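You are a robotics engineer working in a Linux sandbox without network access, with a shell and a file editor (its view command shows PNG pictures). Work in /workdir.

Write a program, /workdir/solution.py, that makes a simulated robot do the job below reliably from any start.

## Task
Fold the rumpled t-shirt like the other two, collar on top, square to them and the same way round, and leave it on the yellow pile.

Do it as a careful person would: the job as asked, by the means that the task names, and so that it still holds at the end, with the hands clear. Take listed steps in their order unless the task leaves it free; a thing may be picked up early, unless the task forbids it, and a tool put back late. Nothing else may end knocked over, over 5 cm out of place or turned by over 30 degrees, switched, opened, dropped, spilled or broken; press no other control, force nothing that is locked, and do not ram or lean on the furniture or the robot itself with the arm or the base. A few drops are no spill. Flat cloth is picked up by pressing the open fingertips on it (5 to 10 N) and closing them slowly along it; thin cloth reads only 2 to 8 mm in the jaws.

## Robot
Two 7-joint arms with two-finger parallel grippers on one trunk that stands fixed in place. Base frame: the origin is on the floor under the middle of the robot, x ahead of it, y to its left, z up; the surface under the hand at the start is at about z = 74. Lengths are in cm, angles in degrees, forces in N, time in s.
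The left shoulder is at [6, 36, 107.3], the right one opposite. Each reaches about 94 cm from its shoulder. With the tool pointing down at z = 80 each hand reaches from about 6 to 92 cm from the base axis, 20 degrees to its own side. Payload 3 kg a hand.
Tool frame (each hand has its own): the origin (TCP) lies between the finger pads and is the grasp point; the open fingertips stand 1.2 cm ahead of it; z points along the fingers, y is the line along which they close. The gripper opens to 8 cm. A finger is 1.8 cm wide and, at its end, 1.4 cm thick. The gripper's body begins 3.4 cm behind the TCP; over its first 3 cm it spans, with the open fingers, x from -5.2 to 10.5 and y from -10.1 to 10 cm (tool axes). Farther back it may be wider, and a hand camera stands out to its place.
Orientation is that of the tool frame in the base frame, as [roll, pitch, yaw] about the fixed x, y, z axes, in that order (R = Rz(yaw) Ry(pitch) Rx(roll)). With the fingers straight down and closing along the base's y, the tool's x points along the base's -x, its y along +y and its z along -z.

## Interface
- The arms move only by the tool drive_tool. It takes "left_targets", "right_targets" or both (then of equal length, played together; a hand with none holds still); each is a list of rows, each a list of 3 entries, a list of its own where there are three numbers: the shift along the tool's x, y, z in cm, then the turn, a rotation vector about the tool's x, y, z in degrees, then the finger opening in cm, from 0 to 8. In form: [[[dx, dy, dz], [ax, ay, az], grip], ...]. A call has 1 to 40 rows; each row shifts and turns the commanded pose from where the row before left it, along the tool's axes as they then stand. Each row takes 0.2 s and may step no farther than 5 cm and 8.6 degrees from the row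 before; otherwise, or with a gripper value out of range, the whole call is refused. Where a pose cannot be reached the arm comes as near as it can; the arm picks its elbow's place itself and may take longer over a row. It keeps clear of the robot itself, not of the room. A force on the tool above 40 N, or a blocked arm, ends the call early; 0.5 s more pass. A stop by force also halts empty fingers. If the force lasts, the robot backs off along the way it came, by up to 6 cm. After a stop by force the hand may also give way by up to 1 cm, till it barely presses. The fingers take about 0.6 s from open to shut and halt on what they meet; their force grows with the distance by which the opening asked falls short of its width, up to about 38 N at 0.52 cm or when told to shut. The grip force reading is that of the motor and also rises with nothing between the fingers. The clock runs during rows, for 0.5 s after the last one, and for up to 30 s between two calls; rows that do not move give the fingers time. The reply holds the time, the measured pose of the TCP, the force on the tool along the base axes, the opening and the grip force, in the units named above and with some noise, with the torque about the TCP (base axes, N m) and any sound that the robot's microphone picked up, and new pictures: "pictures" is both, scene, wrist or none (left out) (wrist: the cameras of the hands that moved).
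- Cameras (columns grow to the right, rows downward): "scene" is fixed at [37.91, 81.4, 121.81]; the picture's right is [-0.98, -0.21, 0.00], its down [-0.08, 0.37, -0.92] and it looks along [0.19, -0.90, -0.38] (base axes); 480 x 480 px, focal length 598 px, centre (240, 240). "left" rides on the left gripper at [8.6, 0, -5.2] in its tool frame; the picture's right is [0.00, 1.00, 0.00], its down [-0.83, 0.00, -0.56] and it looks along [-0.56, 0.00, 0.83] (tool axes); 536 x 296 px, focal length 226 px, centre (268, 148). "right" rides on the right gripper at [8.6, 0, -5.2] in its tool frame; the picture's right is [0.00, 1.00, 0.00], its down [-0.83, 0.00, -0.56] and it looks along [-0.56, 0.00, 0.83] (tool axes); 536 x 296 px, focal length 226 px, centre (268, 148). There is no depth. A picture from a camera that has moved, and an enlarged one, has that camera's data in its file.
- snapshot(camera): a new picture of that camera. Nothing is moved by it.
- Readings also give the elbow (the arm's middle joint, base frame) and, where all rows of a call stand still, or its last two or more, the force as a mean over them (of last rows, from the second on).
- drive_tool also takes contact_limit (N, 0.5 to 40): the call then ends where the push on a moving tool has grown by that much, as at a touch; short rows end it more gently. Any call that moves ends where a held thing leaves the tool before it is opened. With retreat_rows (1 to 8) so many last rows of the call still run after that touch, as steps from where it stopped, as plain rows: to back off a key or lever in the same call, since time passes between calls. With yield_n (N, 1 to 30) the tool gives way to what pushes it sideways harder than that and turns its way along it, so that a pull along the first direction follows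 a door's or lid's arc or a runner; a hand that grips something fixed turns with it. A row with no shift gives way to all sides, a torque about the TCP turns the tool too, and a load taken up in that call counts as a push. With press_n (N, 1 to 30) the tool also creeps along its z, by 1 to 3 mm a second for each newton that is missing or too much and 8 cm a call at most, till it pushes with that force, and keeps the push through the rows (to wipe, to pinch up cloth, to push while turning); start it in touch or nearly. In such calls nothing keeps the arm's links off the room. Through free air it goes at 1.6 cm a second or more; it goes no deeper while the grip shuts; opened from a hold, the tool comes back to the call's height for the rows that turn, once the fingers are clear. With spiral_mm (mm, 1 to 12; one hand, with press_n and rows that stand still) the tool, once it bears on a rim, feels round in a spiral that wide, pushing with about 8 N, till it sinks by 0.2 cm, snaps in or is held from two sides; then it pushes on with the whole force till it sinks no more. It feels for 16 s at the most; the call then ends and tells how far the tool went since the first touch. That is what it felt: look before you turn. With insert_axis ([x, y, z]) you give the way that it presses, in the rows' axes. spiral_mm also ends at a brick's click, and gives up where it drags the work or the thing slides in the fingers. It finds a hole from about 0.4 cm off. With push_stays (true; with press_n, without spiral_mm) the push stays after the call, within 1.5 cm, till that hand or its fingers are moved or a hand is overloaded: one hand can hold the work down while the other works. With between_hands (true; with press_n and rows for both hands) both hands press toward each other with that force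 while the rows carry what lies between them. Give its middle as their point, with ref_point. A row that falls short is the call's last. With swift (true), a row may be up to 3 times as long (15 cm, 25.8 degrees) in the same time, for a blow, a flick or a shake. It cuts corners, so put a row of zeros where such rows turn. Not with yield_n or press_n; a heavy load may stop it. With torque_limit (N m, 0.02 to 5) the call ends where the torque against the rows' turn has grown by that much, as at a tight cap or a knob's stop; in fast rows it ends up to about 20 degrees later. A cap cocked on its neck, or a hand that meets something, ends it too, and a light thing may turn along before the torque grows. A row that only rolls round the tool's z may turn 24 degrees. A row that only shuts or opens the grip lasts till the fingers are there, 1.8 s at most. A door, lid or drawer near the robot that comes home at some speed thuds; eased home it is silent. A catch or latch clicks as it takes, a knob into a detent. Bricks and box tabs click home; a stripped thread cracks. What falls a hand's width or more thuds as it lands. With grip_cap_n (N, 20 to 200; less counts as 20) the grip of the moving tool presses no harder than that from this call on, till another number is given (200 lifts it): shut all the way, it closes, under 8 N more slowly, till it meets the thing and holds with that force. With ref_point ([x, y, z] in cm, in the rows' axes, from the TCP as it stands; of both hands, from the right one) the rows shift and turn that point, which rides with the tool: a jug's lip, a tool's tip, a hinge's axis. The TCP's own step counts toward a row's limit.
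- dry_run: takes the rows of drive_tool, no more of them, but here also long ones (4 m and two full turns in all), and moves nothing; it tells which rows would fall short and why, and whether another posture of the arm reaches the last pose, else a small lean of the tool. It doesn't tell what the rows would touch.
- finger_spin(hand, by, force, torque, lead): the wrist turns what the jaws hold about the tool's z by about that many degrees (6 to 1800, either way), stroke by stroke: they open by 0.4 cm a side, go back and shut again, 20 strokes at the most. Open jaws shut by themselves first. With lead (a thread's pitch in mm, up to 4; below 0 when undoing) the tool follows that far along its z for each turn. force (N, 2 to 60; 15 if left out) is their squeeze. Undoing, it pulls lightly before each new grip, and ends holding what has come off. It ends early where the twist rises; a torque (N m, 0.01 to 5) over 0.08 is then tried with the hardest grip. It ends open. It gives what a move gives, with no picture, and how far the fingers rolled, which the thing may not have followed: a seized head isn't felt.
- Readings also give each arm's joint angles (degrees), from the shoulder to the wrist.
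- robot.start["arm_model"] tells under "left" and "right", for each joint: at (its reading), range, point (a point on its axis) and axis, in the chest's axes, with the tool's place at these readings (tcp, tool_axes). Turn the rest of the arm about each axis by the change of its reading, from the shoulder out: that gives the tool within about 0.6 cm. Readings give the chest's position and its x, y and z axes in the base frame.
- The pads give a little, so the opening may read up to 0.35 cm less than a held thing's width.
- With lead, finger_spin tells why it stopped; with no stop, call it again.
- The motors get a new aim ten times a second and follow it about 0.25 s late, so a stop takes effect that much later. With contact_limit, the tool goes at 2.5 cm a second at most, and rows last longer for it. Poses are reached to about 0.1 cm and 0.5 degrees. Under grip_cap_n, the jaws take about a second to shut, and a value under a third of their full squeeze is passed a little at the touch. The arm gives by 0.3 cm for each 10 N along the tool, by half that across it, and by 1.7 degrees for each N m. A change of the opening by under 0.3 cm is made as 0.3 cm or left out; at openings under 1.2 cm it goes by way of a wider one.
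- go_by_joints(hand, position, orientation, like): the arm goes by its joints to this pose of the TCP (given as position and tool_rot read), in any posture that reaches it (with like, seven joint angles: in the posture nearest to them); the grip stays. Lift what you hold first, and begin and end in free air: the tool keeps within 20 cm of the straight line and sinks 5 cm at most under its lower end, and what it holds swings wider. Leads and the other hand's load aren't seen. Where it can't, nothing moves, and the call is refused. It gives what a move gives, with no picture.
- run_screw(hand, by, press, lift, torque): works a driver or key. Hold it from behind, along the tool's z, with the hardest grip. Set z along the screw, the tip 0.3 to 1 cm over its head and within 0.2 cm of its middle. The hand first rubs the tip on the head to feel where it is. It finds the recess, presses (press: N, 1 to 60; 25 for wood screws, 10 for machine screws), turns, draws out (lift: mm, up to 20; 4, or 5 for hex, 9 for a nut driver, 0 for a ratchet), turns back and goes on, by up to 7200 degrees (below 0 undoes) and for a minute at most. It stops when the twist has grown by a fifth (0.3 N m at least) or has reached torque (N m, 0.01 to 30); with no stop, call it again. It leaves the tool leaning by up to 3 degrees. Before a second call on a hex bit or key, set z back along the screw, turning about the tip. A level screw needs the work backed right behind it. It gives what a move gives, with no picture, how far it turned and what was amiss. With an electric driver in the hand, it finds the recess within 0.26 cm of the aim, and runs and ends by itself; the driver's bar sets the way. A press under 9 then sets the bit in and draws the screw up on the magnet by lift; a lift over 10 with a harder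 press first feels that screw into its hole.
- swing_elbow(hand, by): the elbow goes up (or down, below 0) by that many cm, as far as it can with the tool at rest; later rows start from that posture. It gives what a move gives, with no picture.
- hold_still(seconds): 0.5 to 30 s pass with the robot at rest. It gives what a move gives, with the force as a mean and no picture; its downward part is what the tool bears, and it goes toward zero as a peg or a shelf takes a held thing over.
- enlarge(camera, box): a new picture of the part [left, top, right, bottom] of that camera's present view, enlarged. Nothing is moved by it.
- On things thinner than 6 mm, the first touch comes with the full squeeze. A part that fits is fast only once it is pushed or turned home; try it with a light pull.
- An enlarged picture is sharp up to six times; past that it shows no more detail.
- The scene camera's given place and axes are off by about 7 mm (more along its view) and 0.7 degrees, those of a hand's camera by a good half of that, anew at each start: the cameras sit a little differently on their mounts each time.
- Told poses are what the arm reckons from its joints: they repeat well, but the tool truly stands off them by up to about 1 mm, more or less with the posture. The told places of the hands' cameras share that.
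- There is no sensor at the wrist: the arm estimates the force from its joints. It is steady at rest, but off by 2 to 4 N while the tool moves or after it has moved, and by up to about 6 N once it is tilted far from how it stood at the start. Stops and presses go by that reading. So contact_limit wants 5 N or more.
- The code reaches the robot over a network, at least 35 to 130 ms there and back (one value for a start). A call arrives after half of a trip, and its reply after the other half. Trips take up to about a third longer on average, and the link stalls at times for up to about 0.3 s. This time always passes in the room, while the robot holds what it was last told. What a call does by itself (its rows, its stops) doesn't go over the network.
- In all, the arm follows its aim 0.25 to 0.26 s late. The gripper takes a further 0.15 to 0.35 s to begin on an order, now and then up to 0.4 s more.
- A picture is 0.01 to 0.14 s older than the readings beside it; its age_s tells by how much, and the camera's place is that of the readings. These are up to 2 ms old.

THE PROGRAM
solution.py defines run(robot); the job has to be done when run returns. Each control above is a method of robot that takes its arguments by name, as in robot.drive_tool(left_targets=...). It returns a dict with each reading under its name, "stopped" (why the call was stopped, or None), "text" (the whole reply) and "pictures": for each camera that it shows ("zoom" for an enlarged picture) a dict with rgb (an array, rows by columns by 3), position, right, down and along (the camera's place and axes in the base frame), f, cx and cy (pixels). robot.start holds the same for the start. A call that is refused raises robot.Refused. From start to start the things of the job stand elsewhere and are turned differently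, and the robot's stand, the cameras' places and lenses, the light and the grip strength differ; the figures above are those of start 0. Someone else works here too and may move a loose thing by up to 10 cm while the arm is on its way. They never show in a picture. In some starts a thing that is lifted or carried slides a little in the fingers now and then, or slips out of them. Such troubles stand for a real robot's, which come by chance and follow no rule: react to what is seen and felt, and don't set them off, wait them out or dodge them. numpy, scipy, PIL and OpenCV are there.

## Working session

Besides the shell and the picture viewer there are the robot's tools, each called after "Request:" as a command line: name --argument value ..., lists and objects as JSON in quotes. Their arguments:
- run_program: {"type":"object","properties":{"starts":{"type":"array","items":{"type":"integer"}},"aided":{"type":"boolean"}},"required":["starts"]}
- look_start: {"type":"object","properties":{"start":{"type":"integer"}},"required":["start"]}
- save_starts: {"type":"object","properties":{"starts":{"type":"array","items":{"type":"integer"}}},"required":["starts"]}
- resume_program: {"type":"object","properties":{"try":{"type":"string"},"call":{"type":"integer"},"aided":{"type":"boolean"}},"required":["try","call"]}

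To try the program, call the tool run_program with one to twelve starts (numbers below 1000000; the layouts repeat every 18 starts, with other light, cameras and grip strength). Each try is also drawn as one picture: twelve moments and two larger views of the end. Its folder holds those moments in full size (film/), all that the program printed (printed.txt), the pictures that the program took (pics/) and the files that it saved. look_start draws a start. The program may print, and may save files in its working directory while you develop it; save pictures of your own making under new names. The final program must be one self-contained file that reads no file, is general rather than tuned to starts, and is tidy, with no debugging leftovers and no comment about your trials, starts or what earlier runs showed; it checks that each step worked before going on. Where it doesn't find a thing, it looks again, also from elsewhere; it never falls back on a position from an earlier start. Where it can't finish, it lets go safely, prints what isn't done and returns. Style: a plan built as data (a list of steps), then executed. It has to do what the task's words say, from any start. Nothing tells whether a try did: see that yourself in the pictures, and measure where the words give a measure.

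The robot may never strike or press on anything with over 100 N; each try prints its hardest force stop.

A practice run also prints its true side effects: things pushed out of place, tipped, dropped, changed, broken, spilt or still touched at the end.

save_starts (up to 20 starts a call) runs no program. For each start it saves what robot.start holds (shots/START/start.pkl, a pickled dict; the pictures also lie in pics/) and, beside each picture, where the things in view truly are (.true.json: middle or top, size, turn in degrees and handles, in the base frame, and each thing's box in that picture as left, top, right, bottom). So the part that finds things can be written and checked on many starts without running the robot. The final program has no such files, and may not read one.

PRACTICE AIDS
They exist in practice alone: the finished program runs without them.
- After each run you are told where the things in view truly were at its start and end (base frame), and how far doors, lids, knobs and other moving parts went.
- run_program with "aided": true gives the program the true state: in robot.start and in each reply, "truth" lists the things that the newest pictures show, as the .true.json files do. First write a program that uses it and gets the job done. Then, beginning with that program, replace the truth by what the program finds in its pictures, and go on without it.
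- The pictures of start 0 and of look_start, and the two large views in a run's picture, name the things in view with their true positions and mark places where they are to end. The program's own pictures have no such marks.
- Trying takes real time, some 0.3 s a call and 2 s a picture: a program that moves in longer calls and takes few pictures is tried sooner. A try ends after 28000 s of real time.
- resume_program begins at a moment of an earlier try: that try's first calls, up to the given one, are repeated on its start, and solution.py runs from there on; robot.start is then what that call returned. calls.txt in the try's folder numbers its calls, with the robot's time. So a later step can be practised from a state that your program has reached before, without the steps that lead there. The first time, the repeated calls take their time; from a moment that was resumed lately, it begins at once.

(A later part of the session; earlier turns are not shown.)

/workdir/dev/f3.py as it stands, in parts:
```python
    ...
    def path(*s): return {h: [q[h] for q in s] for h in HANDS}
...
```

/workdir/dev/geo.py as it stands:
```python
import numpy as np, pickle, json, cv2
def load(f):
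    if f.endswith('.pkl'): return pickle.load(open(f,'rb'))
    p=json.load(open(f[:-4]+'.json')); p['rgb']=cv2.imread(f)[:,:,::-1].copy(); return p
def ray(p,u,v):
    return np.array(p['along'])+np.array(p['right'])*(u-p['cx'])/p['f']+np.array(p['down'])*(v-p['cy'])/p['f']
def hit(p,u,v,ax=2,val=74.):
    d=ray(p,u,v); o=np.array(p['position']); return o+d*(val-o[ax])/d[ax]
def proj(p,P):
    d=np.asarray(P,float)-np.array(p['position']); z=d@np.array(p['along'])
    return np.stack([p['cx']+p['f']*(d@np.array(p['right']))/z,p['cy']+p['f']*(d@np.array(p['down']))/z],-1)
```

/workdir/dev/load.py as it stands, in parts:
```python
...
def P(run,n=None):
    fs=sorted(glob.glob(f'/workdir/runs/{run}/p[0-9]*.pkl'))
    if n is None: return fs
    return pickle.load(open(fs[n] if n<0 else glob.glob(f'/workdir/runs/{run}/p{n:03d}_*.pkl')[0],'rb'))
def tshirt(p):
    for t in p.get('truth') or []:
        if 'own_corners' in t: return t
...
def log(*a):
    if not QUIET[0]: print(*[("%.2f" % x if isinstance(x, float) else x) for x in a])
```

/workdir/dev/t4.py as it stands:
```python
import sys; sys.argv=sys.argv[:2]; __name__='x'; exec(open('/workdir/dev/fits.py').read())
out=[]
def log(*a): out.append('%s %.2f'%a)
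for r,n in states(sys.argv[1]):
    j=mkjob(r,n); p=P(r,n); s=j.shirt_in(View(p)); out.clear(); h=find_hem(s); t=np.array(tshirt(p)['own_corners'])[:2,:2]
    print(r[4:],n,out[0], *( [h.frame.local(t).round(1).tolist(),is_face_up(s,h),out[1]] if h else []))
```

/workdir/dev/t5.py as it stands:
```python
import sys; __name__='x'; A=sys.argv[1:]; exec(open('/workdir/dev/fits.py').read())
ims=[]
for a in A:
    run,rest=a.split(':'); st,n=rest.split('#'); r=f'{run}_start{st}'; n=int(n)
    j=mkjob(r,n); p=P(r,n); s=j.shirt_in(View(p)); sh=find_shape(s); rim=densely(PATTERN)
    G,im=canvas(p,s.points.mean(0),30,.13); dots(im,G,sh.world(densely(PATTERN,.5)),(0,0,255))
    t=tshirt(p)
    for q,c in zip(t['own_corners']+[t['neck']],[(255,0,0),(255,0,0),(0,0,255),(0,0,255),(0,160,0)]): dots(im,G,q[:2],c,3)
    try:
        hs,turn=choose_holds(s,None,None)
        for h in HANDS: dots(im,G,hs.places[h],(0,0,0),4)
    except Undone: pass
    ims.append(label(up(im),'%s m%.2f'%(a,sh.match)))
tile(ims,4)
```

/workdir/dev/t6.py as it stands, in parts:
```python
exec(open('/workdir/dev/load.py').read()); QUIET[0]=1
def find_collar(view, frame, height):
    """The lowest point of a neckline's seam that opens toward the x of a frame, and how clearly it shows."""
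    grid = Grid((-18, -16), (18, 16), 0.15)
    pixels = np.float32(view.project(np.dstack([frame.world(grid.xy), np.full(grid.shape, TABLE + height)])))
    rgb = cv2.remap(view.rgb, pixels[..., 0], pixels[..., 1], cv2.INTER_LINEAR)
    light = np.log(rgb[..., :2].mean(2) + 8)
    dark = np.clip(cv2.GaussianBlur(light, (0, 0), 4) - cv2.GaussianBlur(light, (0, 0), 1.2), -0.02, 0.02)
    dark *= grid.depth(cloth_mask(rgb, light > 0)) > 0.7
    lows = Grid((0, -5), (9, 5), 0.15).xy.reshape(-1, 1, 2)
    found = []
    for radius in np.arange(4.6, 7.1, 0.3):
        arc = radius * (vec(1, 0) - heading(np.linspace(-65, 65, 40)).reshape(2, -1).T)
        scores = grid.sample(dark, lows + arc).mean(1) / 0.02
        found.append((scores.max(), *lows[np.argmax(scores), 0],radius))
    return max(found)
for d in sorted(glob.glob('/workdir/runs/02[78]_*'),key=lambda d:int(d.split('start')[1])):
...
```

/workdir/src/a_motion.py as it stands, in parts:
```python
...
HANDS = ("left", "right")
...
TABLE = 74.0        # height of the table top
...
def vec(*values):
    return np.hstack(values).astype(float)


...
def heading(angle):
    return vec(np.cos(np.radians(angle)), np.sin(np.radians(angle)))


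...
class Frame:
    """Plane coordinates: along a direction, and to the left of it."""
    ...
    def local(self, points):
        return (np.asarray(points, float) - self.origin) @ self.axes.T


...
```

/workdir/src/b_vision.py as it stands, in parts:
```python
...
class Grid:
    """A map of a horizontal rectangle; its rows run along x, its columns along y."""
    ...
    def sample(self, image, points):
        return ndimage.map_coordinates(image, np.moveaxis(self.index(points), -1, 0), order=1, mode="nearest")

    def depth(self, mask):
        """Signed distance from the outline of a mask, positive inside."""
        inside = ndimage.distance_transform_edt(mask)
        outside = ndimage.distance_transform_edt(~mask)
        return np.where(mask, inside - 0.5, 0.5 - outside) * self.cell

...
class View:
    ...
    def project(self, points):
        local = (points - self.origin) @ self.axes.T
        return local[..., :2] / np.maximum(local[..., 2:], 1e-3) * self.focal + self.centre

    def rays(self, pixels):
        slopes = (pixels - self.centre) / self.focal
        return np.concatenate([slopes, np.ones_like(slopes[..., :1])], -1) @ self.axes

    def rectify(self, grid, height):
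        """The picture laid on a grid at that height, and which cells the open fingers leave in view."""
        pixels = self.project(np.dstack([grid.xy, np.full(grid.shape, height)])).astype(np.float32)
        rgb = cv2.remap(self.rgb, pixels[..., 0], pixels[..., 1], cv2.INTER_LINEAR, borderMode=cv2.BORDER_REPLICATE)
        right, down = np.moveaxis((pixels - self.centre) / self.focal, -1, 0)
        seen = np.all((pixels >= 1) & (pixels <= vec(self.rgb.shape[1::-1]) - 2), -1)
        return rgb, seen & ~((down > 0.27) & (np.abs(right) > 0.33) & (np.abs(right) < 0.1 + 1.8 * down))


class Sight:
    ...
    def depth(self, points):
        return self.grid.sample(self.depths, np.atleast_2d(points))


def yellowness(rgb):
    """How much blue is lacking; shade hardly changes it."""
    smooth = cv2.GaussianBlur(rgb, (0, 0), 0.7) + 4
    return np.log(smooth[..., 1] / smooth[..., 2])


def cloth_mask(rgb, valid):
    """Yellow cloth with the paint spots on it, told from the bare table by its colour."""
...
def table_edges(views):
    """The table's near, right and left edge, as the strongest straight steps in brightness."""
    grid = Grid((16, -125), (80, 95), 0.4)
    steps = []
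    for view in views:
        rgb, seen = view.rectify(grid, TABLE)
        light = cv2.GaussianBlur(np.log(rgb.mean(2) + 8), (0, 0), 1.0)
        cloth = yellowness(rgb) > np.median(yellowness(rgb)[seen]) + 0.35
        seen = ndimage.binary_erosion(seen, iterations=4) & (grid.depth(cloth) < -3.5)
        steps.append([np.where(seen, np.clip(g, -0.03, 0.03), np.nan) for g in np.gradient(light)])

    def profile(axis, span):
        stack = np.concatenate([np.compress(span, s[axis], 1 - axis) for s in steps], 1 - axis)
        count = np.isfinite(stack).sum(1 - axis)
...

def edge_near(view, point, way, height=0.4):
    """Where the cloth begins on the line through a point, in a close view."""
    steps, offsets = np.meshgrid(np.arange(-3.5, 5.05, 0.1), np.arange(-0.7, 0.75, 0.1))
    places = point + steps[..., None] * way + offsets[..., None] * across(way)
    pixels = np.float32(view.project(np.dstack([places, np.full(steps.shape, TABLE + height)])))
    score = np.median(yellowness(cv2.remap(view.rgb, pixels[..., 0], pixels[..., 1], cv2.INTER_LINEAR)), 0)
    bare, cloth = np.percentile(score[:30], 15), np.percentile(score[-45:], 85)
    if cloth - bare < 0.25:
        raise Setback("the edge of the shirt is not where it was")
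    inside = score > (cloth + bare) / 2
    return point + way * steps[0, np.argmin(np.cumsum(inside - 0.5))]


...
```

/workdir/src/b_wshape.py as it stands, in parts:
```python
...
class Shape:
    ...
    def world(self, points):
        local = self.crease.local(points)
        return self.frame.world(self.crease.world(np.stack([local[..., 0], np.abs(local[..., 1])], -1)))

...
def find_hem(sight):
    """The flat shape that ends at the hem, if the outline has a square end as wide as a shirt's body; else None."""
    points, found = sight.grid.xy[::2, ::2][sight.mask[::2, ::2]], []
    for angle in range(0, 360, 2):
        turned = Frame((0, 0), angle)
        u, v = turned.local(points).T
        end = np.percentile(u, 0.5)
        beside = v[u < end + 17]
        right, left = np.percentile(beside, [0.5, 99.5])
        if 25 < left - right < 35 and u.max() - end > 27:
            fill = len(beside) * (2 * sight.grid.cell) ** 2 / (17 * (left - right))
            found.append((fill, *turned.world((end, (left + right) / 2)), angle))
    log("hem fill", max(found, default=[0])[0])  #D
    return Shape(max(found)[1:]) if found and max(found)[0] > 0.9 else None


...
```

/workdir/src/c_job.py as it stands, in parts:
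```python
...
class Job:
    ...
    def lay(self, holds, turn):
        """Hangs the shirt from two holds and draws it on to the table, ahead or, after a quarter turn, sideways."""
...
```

```bash
cd /workdir && grep -h "^survey" runs/028_start*/log.txt | cut -c1-170; for s in 4 6 9 10 15 16; do echo s$s; awk '/STEP fold it in half/{f=1} f' runs/028_start$s/log.txt | grep -E "measure|edge shift|hold|TRUE|touch" | cut -c1-210 | awk '!/TRUE/ || (++n%3==0)' | head -12; done 2>/dev/null | head -60
```

```text
survey 30.00 -86.20 44.60 [ 51.6 -29.1] -29.74 [22.  18.2] [69.3 33.1] (np.float64(-15.706155083193979), np.float64(44.60000000000241)) bench [75.  12.3]
survey 30.00 -76.60 54.20 [ 54.8 -22.1] 29.05 [21.8 18.3] [68.1 38.1] (np.float64(-8.850002657874786), np.float64(54.20000000000255)) bench [75.  12.1]
survey 29.60 -93.40 35.40 [ 56.3 -42.7] 3.58 [21.8 18.7] [66.5 16.6] (np.float64(-32.66031305230649), np.float64(35.40000000000228)) bench [74.6  0.3]
survey 24.80 -77.00 54.60 [ 47.7 -18.7] 21.80 [21.8 18.2] [63.7 38.1] (np.float64(-6.172412186210922), np.float64(54.60000000000255)) bench [67.8 15.8]
survey 45.60 -91.40 39.40 [ 64.9 -33.2] -7.12 [22.2 18.4] [81.1 20.8] (np.float64(-22.696932240387113), np.float64(39.400000000002336)) bench [83.6  3.3]
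survey 29.60 -91.80 40.20 [ 48.2 -40.6] 23.20 [22.1 18.9] [63.  25.8] (np.float64(-27.59827379331648), np.float64(40.20000000000235)) bench [74.6  0.4]
survey 34.80 -90.20 40.20 [ 63.2 -37.4] 32.74 [21.6 18.9] [69.7 23.9] (np.float64(-23.60939436225437), np.float64(40.20000000000235)) bench [78.8  0.4]
survey 39.20 -87.80 45.00 [ 59.7 -36.3] 28.18 [22.1 19.1] [72.2 27.5] (np.float64(-22.67909015414947), np.float64(45.000000000002416)) bench [82.2  0.3]
survey 26.40 -90.60 39.40 [ 51.9 -33.4] 5.71 [21.9 18.4] [64.5 20.1] (np.float64(-23.1990159442674), np.float64(39.400000000002336)) bench [73.4  4.8]
survey 30.40 -77.00 53.80 [ 57. -18.] -14.93 [22.  18.5] [72.8 35.3] (np.float64(-6.2692926705953695), np.float64(53.80000000000254)) bench [72.4 15.7]
survey 40.40 -81.00 49.00 [ 62.9 -21.3] 9.46 [21.7 18. ] [77.  34.1] (np.float64(-10.6594610045447), np.float64(49.00000000000247)) bench [78.4 11.3]
survey 40.00 -86.60 43.80 [ 65. -31.] 5.19 [21.9 18.3] [75.  31.8] (np.float64(-20.881153832985326), np.float64(43.8000000000024)) bench [81.   4.1]
s4
measure 0.47 [42.7 19.7] width 19.27 sides [-0.3 -0.2] [1.  0.1]
   TRUE #143 [[82.7, 3.8, 75.8], [81.9, -3.0, 75.5], [48.4, -2.4, 75.1], [46.9, -2.1, 75.3]] neck [39.9, 0.0, 74.2] open 0.56 top 77.40
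edge shift [array([1.1, 0.5]), array([ 1.2, -0.2])]
   touch #146 t 257.10 l [82.1, 8.26, 75.85] Fz1.1 w4.36 g0.1 r [82.43, -7.75, 75.77] Fz2.5 w4.4 g0.0
   hold #147 t 259.70 l [79.94, 8.2, 77.11] Fz-0.2 w0.35 g6.0 r [80.13, -7.77, 76.97] Fz-0.3 w0.31 g7.5
   hold #148 t 264.60 l [45.53, 8.05, 78.0] Fz0.8 w0.35 g5.5 r [45.61, -7.8, 77.9] Fz1.1 w0.31 g8.2
measure 0.00 [21.6 20.2] width 19.80 sides [-0.2 -0.6] [0.4 0.2]
   TRUE #156 [[40.9, 4.5, 74.9], [42.2, -4.4, 74.7], [49.4, -2.6, 74.9], [47.9, -2.5, 75.3]] neck [40.7, -0.4, 74.2] open 0.30 top 78.00
edge shift [array([0. , 0.3]), array([ 0.4, -1. ])]
   touch #160 t 280.50 l [60.38, 8.15, 76.31] Fz2.7 w4.55 g0.0 r [60.81, -8.69, 76.0] Fz2.2 w4.6 g0.0
   hold #161 t 283.90 l [58.2, 8.07, 77.52] Fz-0.7 w0.69 g12.7 r [58.59, -8.6, 77.19] Fz-0.1 w0.73 g16.0
   hold #163 t 288.00 l [66.41, -22.53, 102.5] Fz0.5 w0.67 g12.0 r [75.07, -37.84, 102.44] Fz-0.5 w0.72 g14.9
s6
measure -1.53 [42.9 19.5] width 19.18 sides [-0.2 -0.2] [0.8 0.1]
   TRUE #105 [[71.9, 17.9, 75.6], [70.5, 11.7, 75.6], [40.4, 20.1, 75.1], [37.2, 15.5, 75.3]] neck [30.0, 15.5, 74.2] open 0.56 top 77.50
edge shift [array([-0.4, -0.4]), array([0.1, 0.5])]
   touch #108 t 179.50 l [72.28, 21.86, 75.91] Fz1.4 w3.74 g0.1 r [72.4, 7.85, 75.87] Fz1.0 w3.81 g0.0
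   hold #109 t 182.70 l [70.45, 21.86, 77.31] Fz-0.6 w0.28 g12.4 r [70.48, 7.82, 77.06] Fz-2.0 w0.17 g32.0
   hold #110 t 187.30 l [38.01, 22.79, 78.01] Fz1.0 w0.28 g12.5 r [36.79, 8.75, 77.93] Fz-0.2 w0.17 g31.9
measure -2.53 [23.8 19.1] width 18.79 sides [-0.1 -0.2] [0.1 0.1]
   TRUE #120 [[35.7, 20.3, 76.7], [37.1, 12.2, 76.9], [41.0, 20.1, 75.0], [37.8, 15.6, 75.2]] neck [30.7, 15.5, 74.2] open 0.30 top 78.40
edge shift [array([-1.9,  0.3]), array([-0.6,  0. ])]
   touch #124 t 205.00 l [51.77, 22.67, 76.27] Fz2.3 w4.58 g0.0 r [52.34, 7.82, 76.19] Fz2.4 w4.58 g0.1
   hold #125 t 207.80 l [49.56, 22.75, 77.51] Fz0.9 w0.73 g18.0 r [50.12, 7.85, 77.41] Fz-2.5 w0.7 g13.1
   hold #128 t 214.10 l [70.75, -14.35, 102.31] Fz-0.6 w0.73 g17.6 r [66.47, -28.84, 101.9] Fz-0.6 w0.7 g13.1
s9
measure 0.74 [40.2 20.4] width 19.50 sides [-0.8 -0.5] [0.5 0.2]
   TRUE #114 [[80.3, 8.2, 75.2], [78.1, -1.6, 74.8], [44.0, -0.3, 75.5], [48.5, 2.0, 75.4]] neck [38.5, 4.9, 72.1] open 0.57 top 77.50
edge shift [array([0.4, 0.9]), array([0.4, 0.3])]
   touch #117 t 211.80 l [80.05, 11.54, 75.62] Fz0.9 w3.78 g0.0 r [80.28, -4.4, 75.8] Fz2.5 w3.79 g0.0
   hold #118 t 214.30 l [78.12, 11.55, 76.89] Fz-0.5 w0.24 g29.1 r [78.38, -4.42, 76.94] Fz1.0 w0.32 g28.6
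   hold #119 t 219.30 l [43.77, 11.17, 77.89] Fz2.4 w0.24 g28.7 r [43.88, -4.71, 78.05] Fz1.0 w0.32 g29.7
measure 0.00 [20.2 20. ] width 19.60 sides [-0.3 -0.1] [0.5 0.1]
   TRUE #128 [[42.2, 9.2, 76.9], [43.3, -1.9, 75.7], [44.8, 1.5, 75.4], [49.4, 2.3, 75.5]] neck [38.8, 5.3, 72.5] open 0.31 top 78.90
edge shift [array([-0.2,  0.8]), array([0., 0.])]
   touch #132 t 244.50 l [59.61, 11.1, 76.29] Fz1.4 w4.6 g0.1 r [59.82, -4.96, 76.14] Fz3.5 w4.6 g0.3
   hold #133 t 247.10 l [57.5, 11.15, 77.47] Fz-0.2 w0.76 g14.1 r [57.49, -4.97, 77.37] Fz0.3 w0.63 g14.3
   hold #136 t 253.20 l [75.59, -22.67, 101.55] Fz2.0 w0.73 g12.4 r [76.68, -39.59, 101.86] Fz1.2 w0.63 g14.4
s10
measure 4.76 [43.6 20.2] width 19.47 sides [-0.5 -0.2] [0.8 0.2]
   TRUE #133 [[73.3, 6.8, 74.8], [73.8, -5.2, 74.4], [38.4, -2.4, 75.9], [41.4, -5.9, 76.1]] neck [31.0, -0.3, 74.2] open 0.56 top 77.90
edge shift [array([0.9, 0.3]), array([ 0.2, -1.2])]
   touch #136 t 232.10 l [73.12, 8.65, 75.76] Fz0.6 w3.78 g0.0 r [73.76, -7.97, 75.82] Fz2.3 w3.78 g0.1
   hold #137 t 234.70 l [71.18, 8.46, 76.98] Fz-1.1 w0.27 g27.6 r [71.71, -8.1, 76.93] Fz1.0 w0.27 g10.8
   hold #138 t 239.60 l [35.68, 5.69, 78.19] Fz0.9 w0.27 g28.0 r [37.79, -10.87, 78.14] Fz1.8 w0.27 g10.9
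measure 4.76 [22.9 19.9] width 19.62 sides [-0.1 -0.2] [0.1 0.1]
   TRUE #146 [[33.2, 3.5, 75.4], [35.7, -8.6, 76.3], [39.1, -2.4, 75.8], [42.1, -6.0, 75.6]] neck [31.6, -0.3, 74.2] open 0.30 top 78.10
edge shift [array([-0. , -0.9]), array([-0.2, -0.7])]
   touch #150 t 257.10 l [52.21, 6.12, 76.29] Fz1.3 w4.56 g0.0 r [53.24, -9.09, 76.19] Fz4.0 w4.56 g0.1
   hold #151 t 259.90 l [50.05, 5.93, 77.53] Fz-0.9 w0.74 g10.7 r [50.96, -9.33, 77.47] Fz0.3 w0.66 g12.7
   hold #154 t 265.80 l [66.5, -32.19, 101.69] Fz-0.3 w0.74 g9.5 r [67.93, -48.42, 102.23] Fz0.1 w0.66 g12.0
s15
measure 0.00 [38.4 20.6] width 18.70 sides [-1.3 -0.4] [2.3 0.4]
   TRUE #99 [[82.2, 6.1, 74.7], [81.7, 0.2, 74.6], [46.9, -1.3, 75.3], [47.4, 4.0, 74.7]] neck [43.0, 4.2, 70.3] open 0.53 top 77.50
edge shift [array([0.1, 0.7]), array([-0.2,  0.6])]
   touch #102 t 183.20 l [83.54, 11.01, 75.71] Fz1.9 w3.18 g0.0 r [83.28, -4.03, 75.98] Fz0.6 w3.25 g0.0
   hold #103 t 185.80 l [81.92, 10.72, 77.08] Fz0.3 w0.27 g9.5 r [81.76, -3.54, 77.14] Fz-1.2 w0.27 g4.5
   hold #104 t 190.60 l [47.57, 10.45, 78.0] Fz0.8 w0.27 g10.1 r [47.62, -3.23, 77.84] Fz0.6 w0.27 g4.6
measure 0.00 [19.  21.2] width 20.00 sides [-0.6 -0.4] [0.6 0.2]
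```

```bash
cd /workdir && python3 - <<'E'
exec(open('/workdir/dev/load.py').read())
for d in sorted(glob.glob('/workdir/runs/02[78]_*'),key=lambda d:int(d.split('start')[1])):
    r=os.path.basename(d); ns=[int(m[1]) for l in open(d+'/log.txt') for m in [re.match(r'PEEK #(\d+) hang',l)] if m]
    for n in ns:
        p=P(r,n); pl=[q for q in p['truth'] if q['name']=='yellow pile' and 'centre' in q]
        if not pl: print(r,'no pile'); continue
        pl=pl[0]; F=Frame(pl['centre'][:2],pl['yaw']+90); t=tshirt(p); s=p['state']
        tips={h:vec(s[h+'_position'])+Rotation.from_euler('xyz',s[h+'_tool_rot'],degrees=True).apply([0,0,1.22]) for h in HANDS}
        lean={h:Rotation.from_euler('xyz',s[h+'_tool_rot'],degrees=True).apply([0,0,1]) for h in HANDS}
        L=lambda q: vec(F.local(q[:2]),q[2]-78.2)
        print(r,'tips',L(tips['left']),L(tips['right']),'lean',np.degrees(np.arccos(-lean['left'][2])).round(),'neck',L(t['neck']),'hem',[L(q).round(1).tolist() for q in t['own_corners'][:2]])
E
```

```text
027_start0 no pile
027_start0 no pile
027_start0 tips [11.7  8.3 22.8] [11.9 -7.5 22.7] lean 31.0 neck [11.3  1.6  1.2] hem [[8.8, 6.8, 5.1], [9.0, -6.6, 5.3]]
027_start1 no pile
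027_start1 no pile
027_start1 no pile
027_start1 no pile
027_start1 no pile
027_start2 no pile
028_start4 tips [11.5  9.  23.1] [11.9 -8.  23. ] lean 19.0 neck [13.3 -0.6  2.5] hem [[10.4, 8.1, 5.5], [10.5, -5.1, 5.8]]
027_start5 no pile
028_start6 tips [11.7  7.5 22.9] [11.7 -7.1 22.5] lean 14.0 neck [12.4  1.3  0.7] hem [[9.1, 5.7, 6.9], [10.1, -3.9, 6.6]]
027_start8 no pile
027_start8 no pile
027_start8 no pile
027_start8 no pile
027_start8 no pile
028_start9 tips [10.9  9.1 22.5] [11.4 -6.9 22.5] lean 48.0 neck [12.6  4.3  0.6] hem [[12.3, 8.8, 5.5], [9.6, -4.6, 6.9]]
027_start9 no pile
027_start10 no pile
028_start10 tips [10.1 10.  22.7] [10.  -5.3 22.8] lean 47.0 neck [11.   4.5  0.9] hem [[9.9, 9.7, 4.2], [7.1, -3.9, 6.3]]
027_start14 tips [ 1.8 44.  37.9] [-6.9 21.1 33.3] lean 0.0 neck [-4.3 37.2 36.3] hem [[4.0, 42.8, -1.8], [-2.8, 18.1, 0.9]]
027_start14 no pile
027_start14 no pile
027_start14 no pile
028_start15 tips [ 8.5 10.4 22.7] [ 8.6 -5.8 22.7] lean 47.0 neck [10.2  3.5  0.3] hem [[7.6, 7.4, 8.3], [6.0, -2.5, 8.1]]
027_start15 no pile
027_start15 no pile
027_start16 no pile
027_start16 no pile
028_start16 tips [11.9  7.8 22.9] [12.  -8.1 22.8] lean 11.0 neck [13.5  2.   0.4] hem [[8.6, 5.2, 7.9], [10.5, -5.1, 6.5]]
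```

```bash
cd /workdir && cp -r src old/src_v3
python3 - <<'E'
import re
p='/workdir/src/b_vision.py'; s=open(p).read()
s=s.replace('''    def rectify(self, grid, height):
        """The picture laid on a grid at that height, and which cells the open fingers leave in view."""
        pixels = self.project(np.dstack([grid.xy, np.full(grid.shape, height)])).astype(np.float32)
        rgb = cv2.remap(self.rgb, pixels[..., 0], pixels[..., 1], cv2.INTER_LINEAR, borderMode=cv2.BORDER_REPLICATE)
''','''    def rectify(self, places, height):
        """The colours of an array of places at that height, and which of them the open fingers leave in view."""
        pixels = self.project(np.dstack([places, np.full(places.shape[:2], height)])).astype(np.float32)
        rgb = cv2.remap(self.rgb, pixels[..., 0], pixels[..., 1], cv2.INTER_LINEAR, borderMode=cv2.BORDER_REPLICATE)
''')
s=s.replace("view.rectify(grid, TABLE)","view.rectify(grid.xy, TABLE)")
s=s.replace('''    def rays(self, pixels):
        slopes = (pixels - self.centre) / self.focal
        return np.concatenate([slopes, np.ones_like(slopes[..., :1])], -1) @ self.axes

''','')
s=s.replace('''    pixels = np.float32(view.project(np.dstack([places, np.full(steps.shape, TABLE + height)])))
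    score = np.median(yellowness(cv2.remap(view.rgb, pixels[..., 0], pixels[..., 1], cv2.INTER_LINEAR)), 0)
''','''    score = np.median(yellowness(view.rectify(places, TABLE + height)[0]), 0)
''')
s=s.replace('''- tip)



def edge_near''','''- tip)


def edge_near''')
s+='''

def find_collar(view, frame, height):
    """The lowest point of the seam round a neck at the far end of a frame, in that frame; None if there is no such seam."""
    grid = Grid((-18, -16), (18, 16), 0.15)
    rgb, seen = view.rectify(frame.world(grid.xy), TABLE + height)
    light = np.log(rgb[..., :2].mean(2) + 8)
    dark = np.clip((cv2.GaussianBlur(light, (0, 0), 4) - cv2.GaussianBlur(light, (0, 0), 1.2)) / 0.02, -1, 1)
    dark *= grid.depth(cloth_mask(rgb, seen)) > 0.7
    lows = Grid((-1, -6), (9, 6), 0.15).xy.reshape(-1, 1, 2)
    arc = vec(1, 0) - np.array([heading(angle) for angle in np.linspace(-65, 65, 40)])
    scores = np.max([grid.sample(dark, lows + radius * arc).mean(1) for radius in np.arange(4.6, 7.1, 0.3)], 0)
    log("collar", scores.max(), lows[np.argmax(scores), 0])  #D
    return lows[np.argmax(scores), 0] if scores.max() > 0.68 else None
'''
open(p,'w').write(s)

p='/workdir/src/b_wshape.py'; s=open(p).read()
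s=s.replace("if 25 < left - right < 35","if 26.5 < left - right < 35")
open(p,'w').write(s)

for f in ('dev/load.py','dev/ghost.py','dev/mock.py','dev/peeks.py','dev/allp.py','dev/t5.py','dev/t4.py'):
    s=open('/workdir/'+f).read()
    s=re.sub(r'\.rectify\((g|G),',r'.rectify(\1.xy,',s)
    open('/workdir/'+f,'w').write(s)
E
grep -n "rays\|rectify" dev/*.py | grep -v "^dev/\(e[0-9]\|lib0\|f[0-9]\|t[123]\)" | cut -c1-160; sed -n 1,200p dev/ghost.py | head -110
```

```text
dev/ghost.py:34:        v=View(pic); rays=v.rays(np.stack(np.meshgrid(np.arange(536),np.arange(296)),-1).astype(float)); G=Grid((-20,-150),(140,120),.15)
dev/ghost.py:35:        def at(z): return v.origin[:2]+rays[...,:2]*((z-v.origin[2])/np.minimum(rays[...,2:],-1e-3))
dev/load.py:27:    g=Grid(centre-r,centre+r,cell); rgb,seen=View(p).rectify(g.xy,z); im=np.clip(rgb,0,255).astype(np.uint8)
dev/load.py:38:    G=Grid(c-r,c+r,cell); return G,np.clip(View(p).rectify(G.xy,z)[0],0,255).astype(np.uint8)
dev/mock.py:39:        v=View(pic); rays=v.rays(np.stack(np.meshgrid(np.arange(536),np.arange(296)),-1).astype(float)); G=Grid((-20,-150),(140,120),.15)
dev/mock.py:40:        def at(z): return v.origin[:2]+rays[...,:2]*((z-v.origin[2])/np.minimum(rays[...,2:],-1e-3))
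# real arms 8 cm above the table, painted scene
SC={}
def disc(c,r): return np.array([c+r*heading(a)*(1+.15*np.sin(a/20)) for a in range(0,360,15)])
def rect(f,u0,u1,w): return f.world([[u0,w],[u1,w],[u1,-w],[u0,-w]])
SC['spots']=[]; SC['top']=[]
class Robot:
    class Refused(Exception): pass
    def __init__(s):
        s.p={'left':vec(59,31,107),'right':vec(61,-21,110)}; s.r={h:tool() for h in HANDS}; s.w={h:8. for h in HANDS}; s.t=0; s.start=s.reply(); s.worst=0
    def reply(s,stopped=None,pics={}):
        d={'clock':s.t,'stopped':stopped,'text':'','pictures':pics}
        for h in HANDS: d.update({h+'_position':list(s.p[h]),h+'_tool_rot':list(s.r[h].as_euler('xyz',degrees=True)),h+'_grip_width':max(s.w[h],.3),h+'_finger_force':30,h+'_force':[0,0,0]})
        return d
    def drive_tool(s,left_targets=None,right_targets=None,swift=False,contact_limit=None,**k):
        T={h:t for h,t in zip(HANDS,(left_targets,right_targets)) if t}; s.t+=.5; over={}
        for i in range(len(next(iter(T.values())))):
            s.t+=.2
            for h in T:
                sh,tu,g=T[h][i]; m=3 if swift else 1
                assert norm(sh)<=5*m and norm(tu)<=8.6*m and 0<=g<=8,(sh,tu,g)
                s.p[h]=s.p[h]+s.r[h].apply(sh); s.r[h]=s.r[h]*Rotation.from_rotvec(tu,degrees=True); s.w[h]=g
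                st=stretch(h,s.p[h],s.r[h]); yw=abs(yaw_of(h,s.p[h],s.r[h])-easy_yaw(h,s.p[h]))
                if st>72 or yw>160: over[h]=max(over.get(h,(0,)),(round(st,1),round(yw),tuple(s.p[h].round())))
                top=s.p[h]-s.r[h].apply([0,0,29])
                if top[2]>134 and top[0]>L[0]+38: over['shelf']=top
                if contact_limit and s.p[h][2]<TABLE+1.7: s.p[h][2]=TABLE+1.7; return s.reply('touch')
            if norm(s.p['left']-s.p['right'])<12: over['near']=norm(s.p['left']-s.p['right'])
        if over: print('   OVER',[f.name for f in traceback.extract_stack()[3:-1]],over)
        return s.reply()
    def hold_still(s,seconds): s.t+=seconds; return s.reply()
    def snapshot(s,camera):
        if camera=='scene': return s.reply()
        r=s.r[camera]; pic=dict(position=s.p[camera]+r.apply([8.6,0,-5.2]),right=r.apply([0,1,0]),down=r.apply([-.83,0,-.56]),along=r.apply([-.56,0,.83]),f=226,cx=268,cy=148,rgb=np.zeros((296,536,3)))
        v=View(pic); rays=v.rays(np.stack(np.meshgrid(np.arange(536),np.arange(296)),-1).astype(float)); G=Grid((-20,-150),(140,120),.15)
        def at(z): return v.origin[:2]+rays[...,:2]*((z-v.origin[2])/np.minimum(rays[...,2:],-1e-3))
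        q=at(TABLE); im=np.where(((q[...,0]>L[0])&(q[...,1]>L[1])&(q[...,1]<L[2]))[...,None],200.,90.)*np.ones(3)
        for z,polys,col in ((.5,SC['polys'],(220,180,60)),(.5,SC['spots'],(230,230,230)),(2,[rect(PILE,-10.9,10.9,9.1)],(220,180,60)),(4,[rect(PILE,-10.9,10.9,9.1)]+SC['top'],(220,180,60))):
            if polys: a=G.sample(np.any([G.fill(p) for p in polys],0).astype(np.float32),at(TABLE+z))[...,None]; im=im*(1-a)+a*np.array(col)
        pic['rgb']=im.astype(np.uint8); return s.reply(pics={camera:pic})
import traceback
def wrapm(name,before=None,after=None):
    f=getattr(Job,name)
    def g(self,*a,**k):
        if before: before(self,*a,**k)
        r=f(self,*a,**k)
        if after: after(self,*a,**k)
        return r
    setattr(Job,name,g)
    for i,s in enumerate(PLAN): PLAN[i]=tuple(g if x is f else x for x in s)
def hanging_length(*a): return 48.
def put(shape,face):
    SC['shape']=shape; SC['face']=face
    G=Grid((0,-100),(110,90),.2); SC['polys']=[G.outline(shape.layers(G.xy).max(0)>0)]
    SC['spots']=[disc(shape.frame.world(p),1) for p in ((22,2),(18,-3),(25,-4))] if face else []
def low(j,holder): SC['polys']=[disc(vec(max(j.near+13,46),j.spot(17)+4*SIDE[holder]),7)]
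def diag(j,*a):
    put(Shape(vec(min(j.near+36,78)-10.7,j.middle[1]-14,45.6,46,4.6)),False); SC['face0']=PAR['face0']
def laid(j,holds,turn):
    f=j.laying_frame(holds,turn); up=holds.up; ang=f.angle-bearing(up); face=SC.pop('face0',SC['face'])
    right=(holds.sideways[1]>0)==face     # left hand on the wearer's right
    mirror=np.sign(heading(turn*np.copysign(90,holds.turn)+90)@f.axes[1])
    if up[0]: face=(right==(mirror>0))==(up[0]>0); o=f.world((0,0)) if up[0]>0 else f.world((42.3,0))
    else: ang=f.angle+90*holds.sideways[0]; o=f.world((25.4,0))
    put(Shape(vec(o,ang)),face)
def fold1(j): put(Shape(vec(SC['shape'].frame.origin,SC['shape'].frame.angle,180*(j.first>0),-FOLD)),False)
def fold2(j): SC['polys']=[rect(SC['shape'].frame,0,42,9.3)]
def half(j): SC['polys']=[rect(SC['shape'].frame,20,43,9.3)]
def onpile(j): SC['polys']=[]; SC['top']=[rect(PILE,-11,11,9.3)]
wrapm('take_lowest_point',low); wrapm('lay_out',None,diag); wrapm('lay',None,laid); wrapm('fold_first_side',None,fold1); wrapm('fold_second_side',None,fold2); wrapm('fold_in_half',None,half); wrapm('lay_on_pile',None,onpile)

LIFT=6.0
_stretch=stretch
def stretch(h,p,r): return max(_stretch(h,p,r),_stretch(h,p+vec(0,0,LIFT),r))
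_J=open('joints.txt','w')
class Ghost(Robot):
    def __init__(s,real):
        s.real=real; s.Refused=real.Refused; s.w={h:8. for h in HANDS}; s.p={}; s.r={}; s.sync(real.start); s.start=s.reply()
    def reply(s,*a,**k): return {**{h+'_joint angles':s.last[h+'_joint angles'] for h in HANDS},**Robot.reply(s,*a,**k)}
    def swing_elbow(s,**k):
        a=s.last[k['hand']+'_joint angles']; r=s.real.swing_elbow(**k); t=s.t; s.sync(r); log('   by joints: swing',k['hand'],a[:3],r[k['hand']+'_joint angles'][:3],s.t-t); return s.reply(r['stopped'])
    def go_by_joints(s,position,**k):
        r=s.real.go_by_joints(position=list(vec(position)+vec(0,0,LIFT)),**k); s.sync(r); log('   by joints',k['hand'],r[k['hand']+'_joint angles']); return s.reply(r['stopped'])
    def sync(s,r):
        s.t=r['clock']
        s.last=r
        for h in HANDS: s.p[h]=vec(r[h+'_position'])-vec(0,0,LIFT); s.r[h]=Rotation.from_euler('xyz',r[h+'_tool_rot'],degrees=True)
    def drive_tool(s,contact_limit=None,**k):
        if contact_limit:
            h='left' if 'left_targets' in k else 'right'
            k={h+'_targets':[[list(s.r[h].inv().apply([0,0,min(0,TABLE+1.7-s.p[h][2])])),[0,0,0],s.w[h]]]}
        r=s.real.drive_tool(**k); s.sync(r)
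        print('#%d'%(_N[0]+1),'/'.join([f.name for f in traceback.extract_stack() if f.name in dir(Job)][-2:]),*[f"{h[0]} {s.p[h].round().astype(int)} y{yaw_of(h,s.p[h],s.r[h]):.0f} {np.round(r[h+'_joint angles']).astype(int)}" for h in HANDS],file=_J,flush=True)
        for h in HANDS:
            if h+'_targets' in k: s.w[h]=k[h+'_targets'][-1][2]
        d=s.reply('touch' if contact_limit else r['stopped']); d['text']=r['text']
        if r['stopped'] or 'reach' in r['text']:
            log('   AT',[f.name for f in traceback.extract_stack() if f.name in dir(Job)],s.p['left'],s.p['right'])
        return d
def run(robot):
    global L,PILE
    import random
    PAR.update(until=999,hem_dip=True,crease_dip=True,face0=PAR.get('face0',random.random()<.5))
    job=Job(robot); job.survey(); PILE=job.pile; L=(job.near,job.right,job.left); SC['polys']=[disc(job.middle,11)]
    g=Ghost(robot); g.sync(job.arms.state); g.start=g.reply(); job.arms=Arms(g)
    globals()['SETBACKS']=3
    try: carry_out(job,1)
    except Exception: log(traceback.format_exc()); print('ERROR')
```

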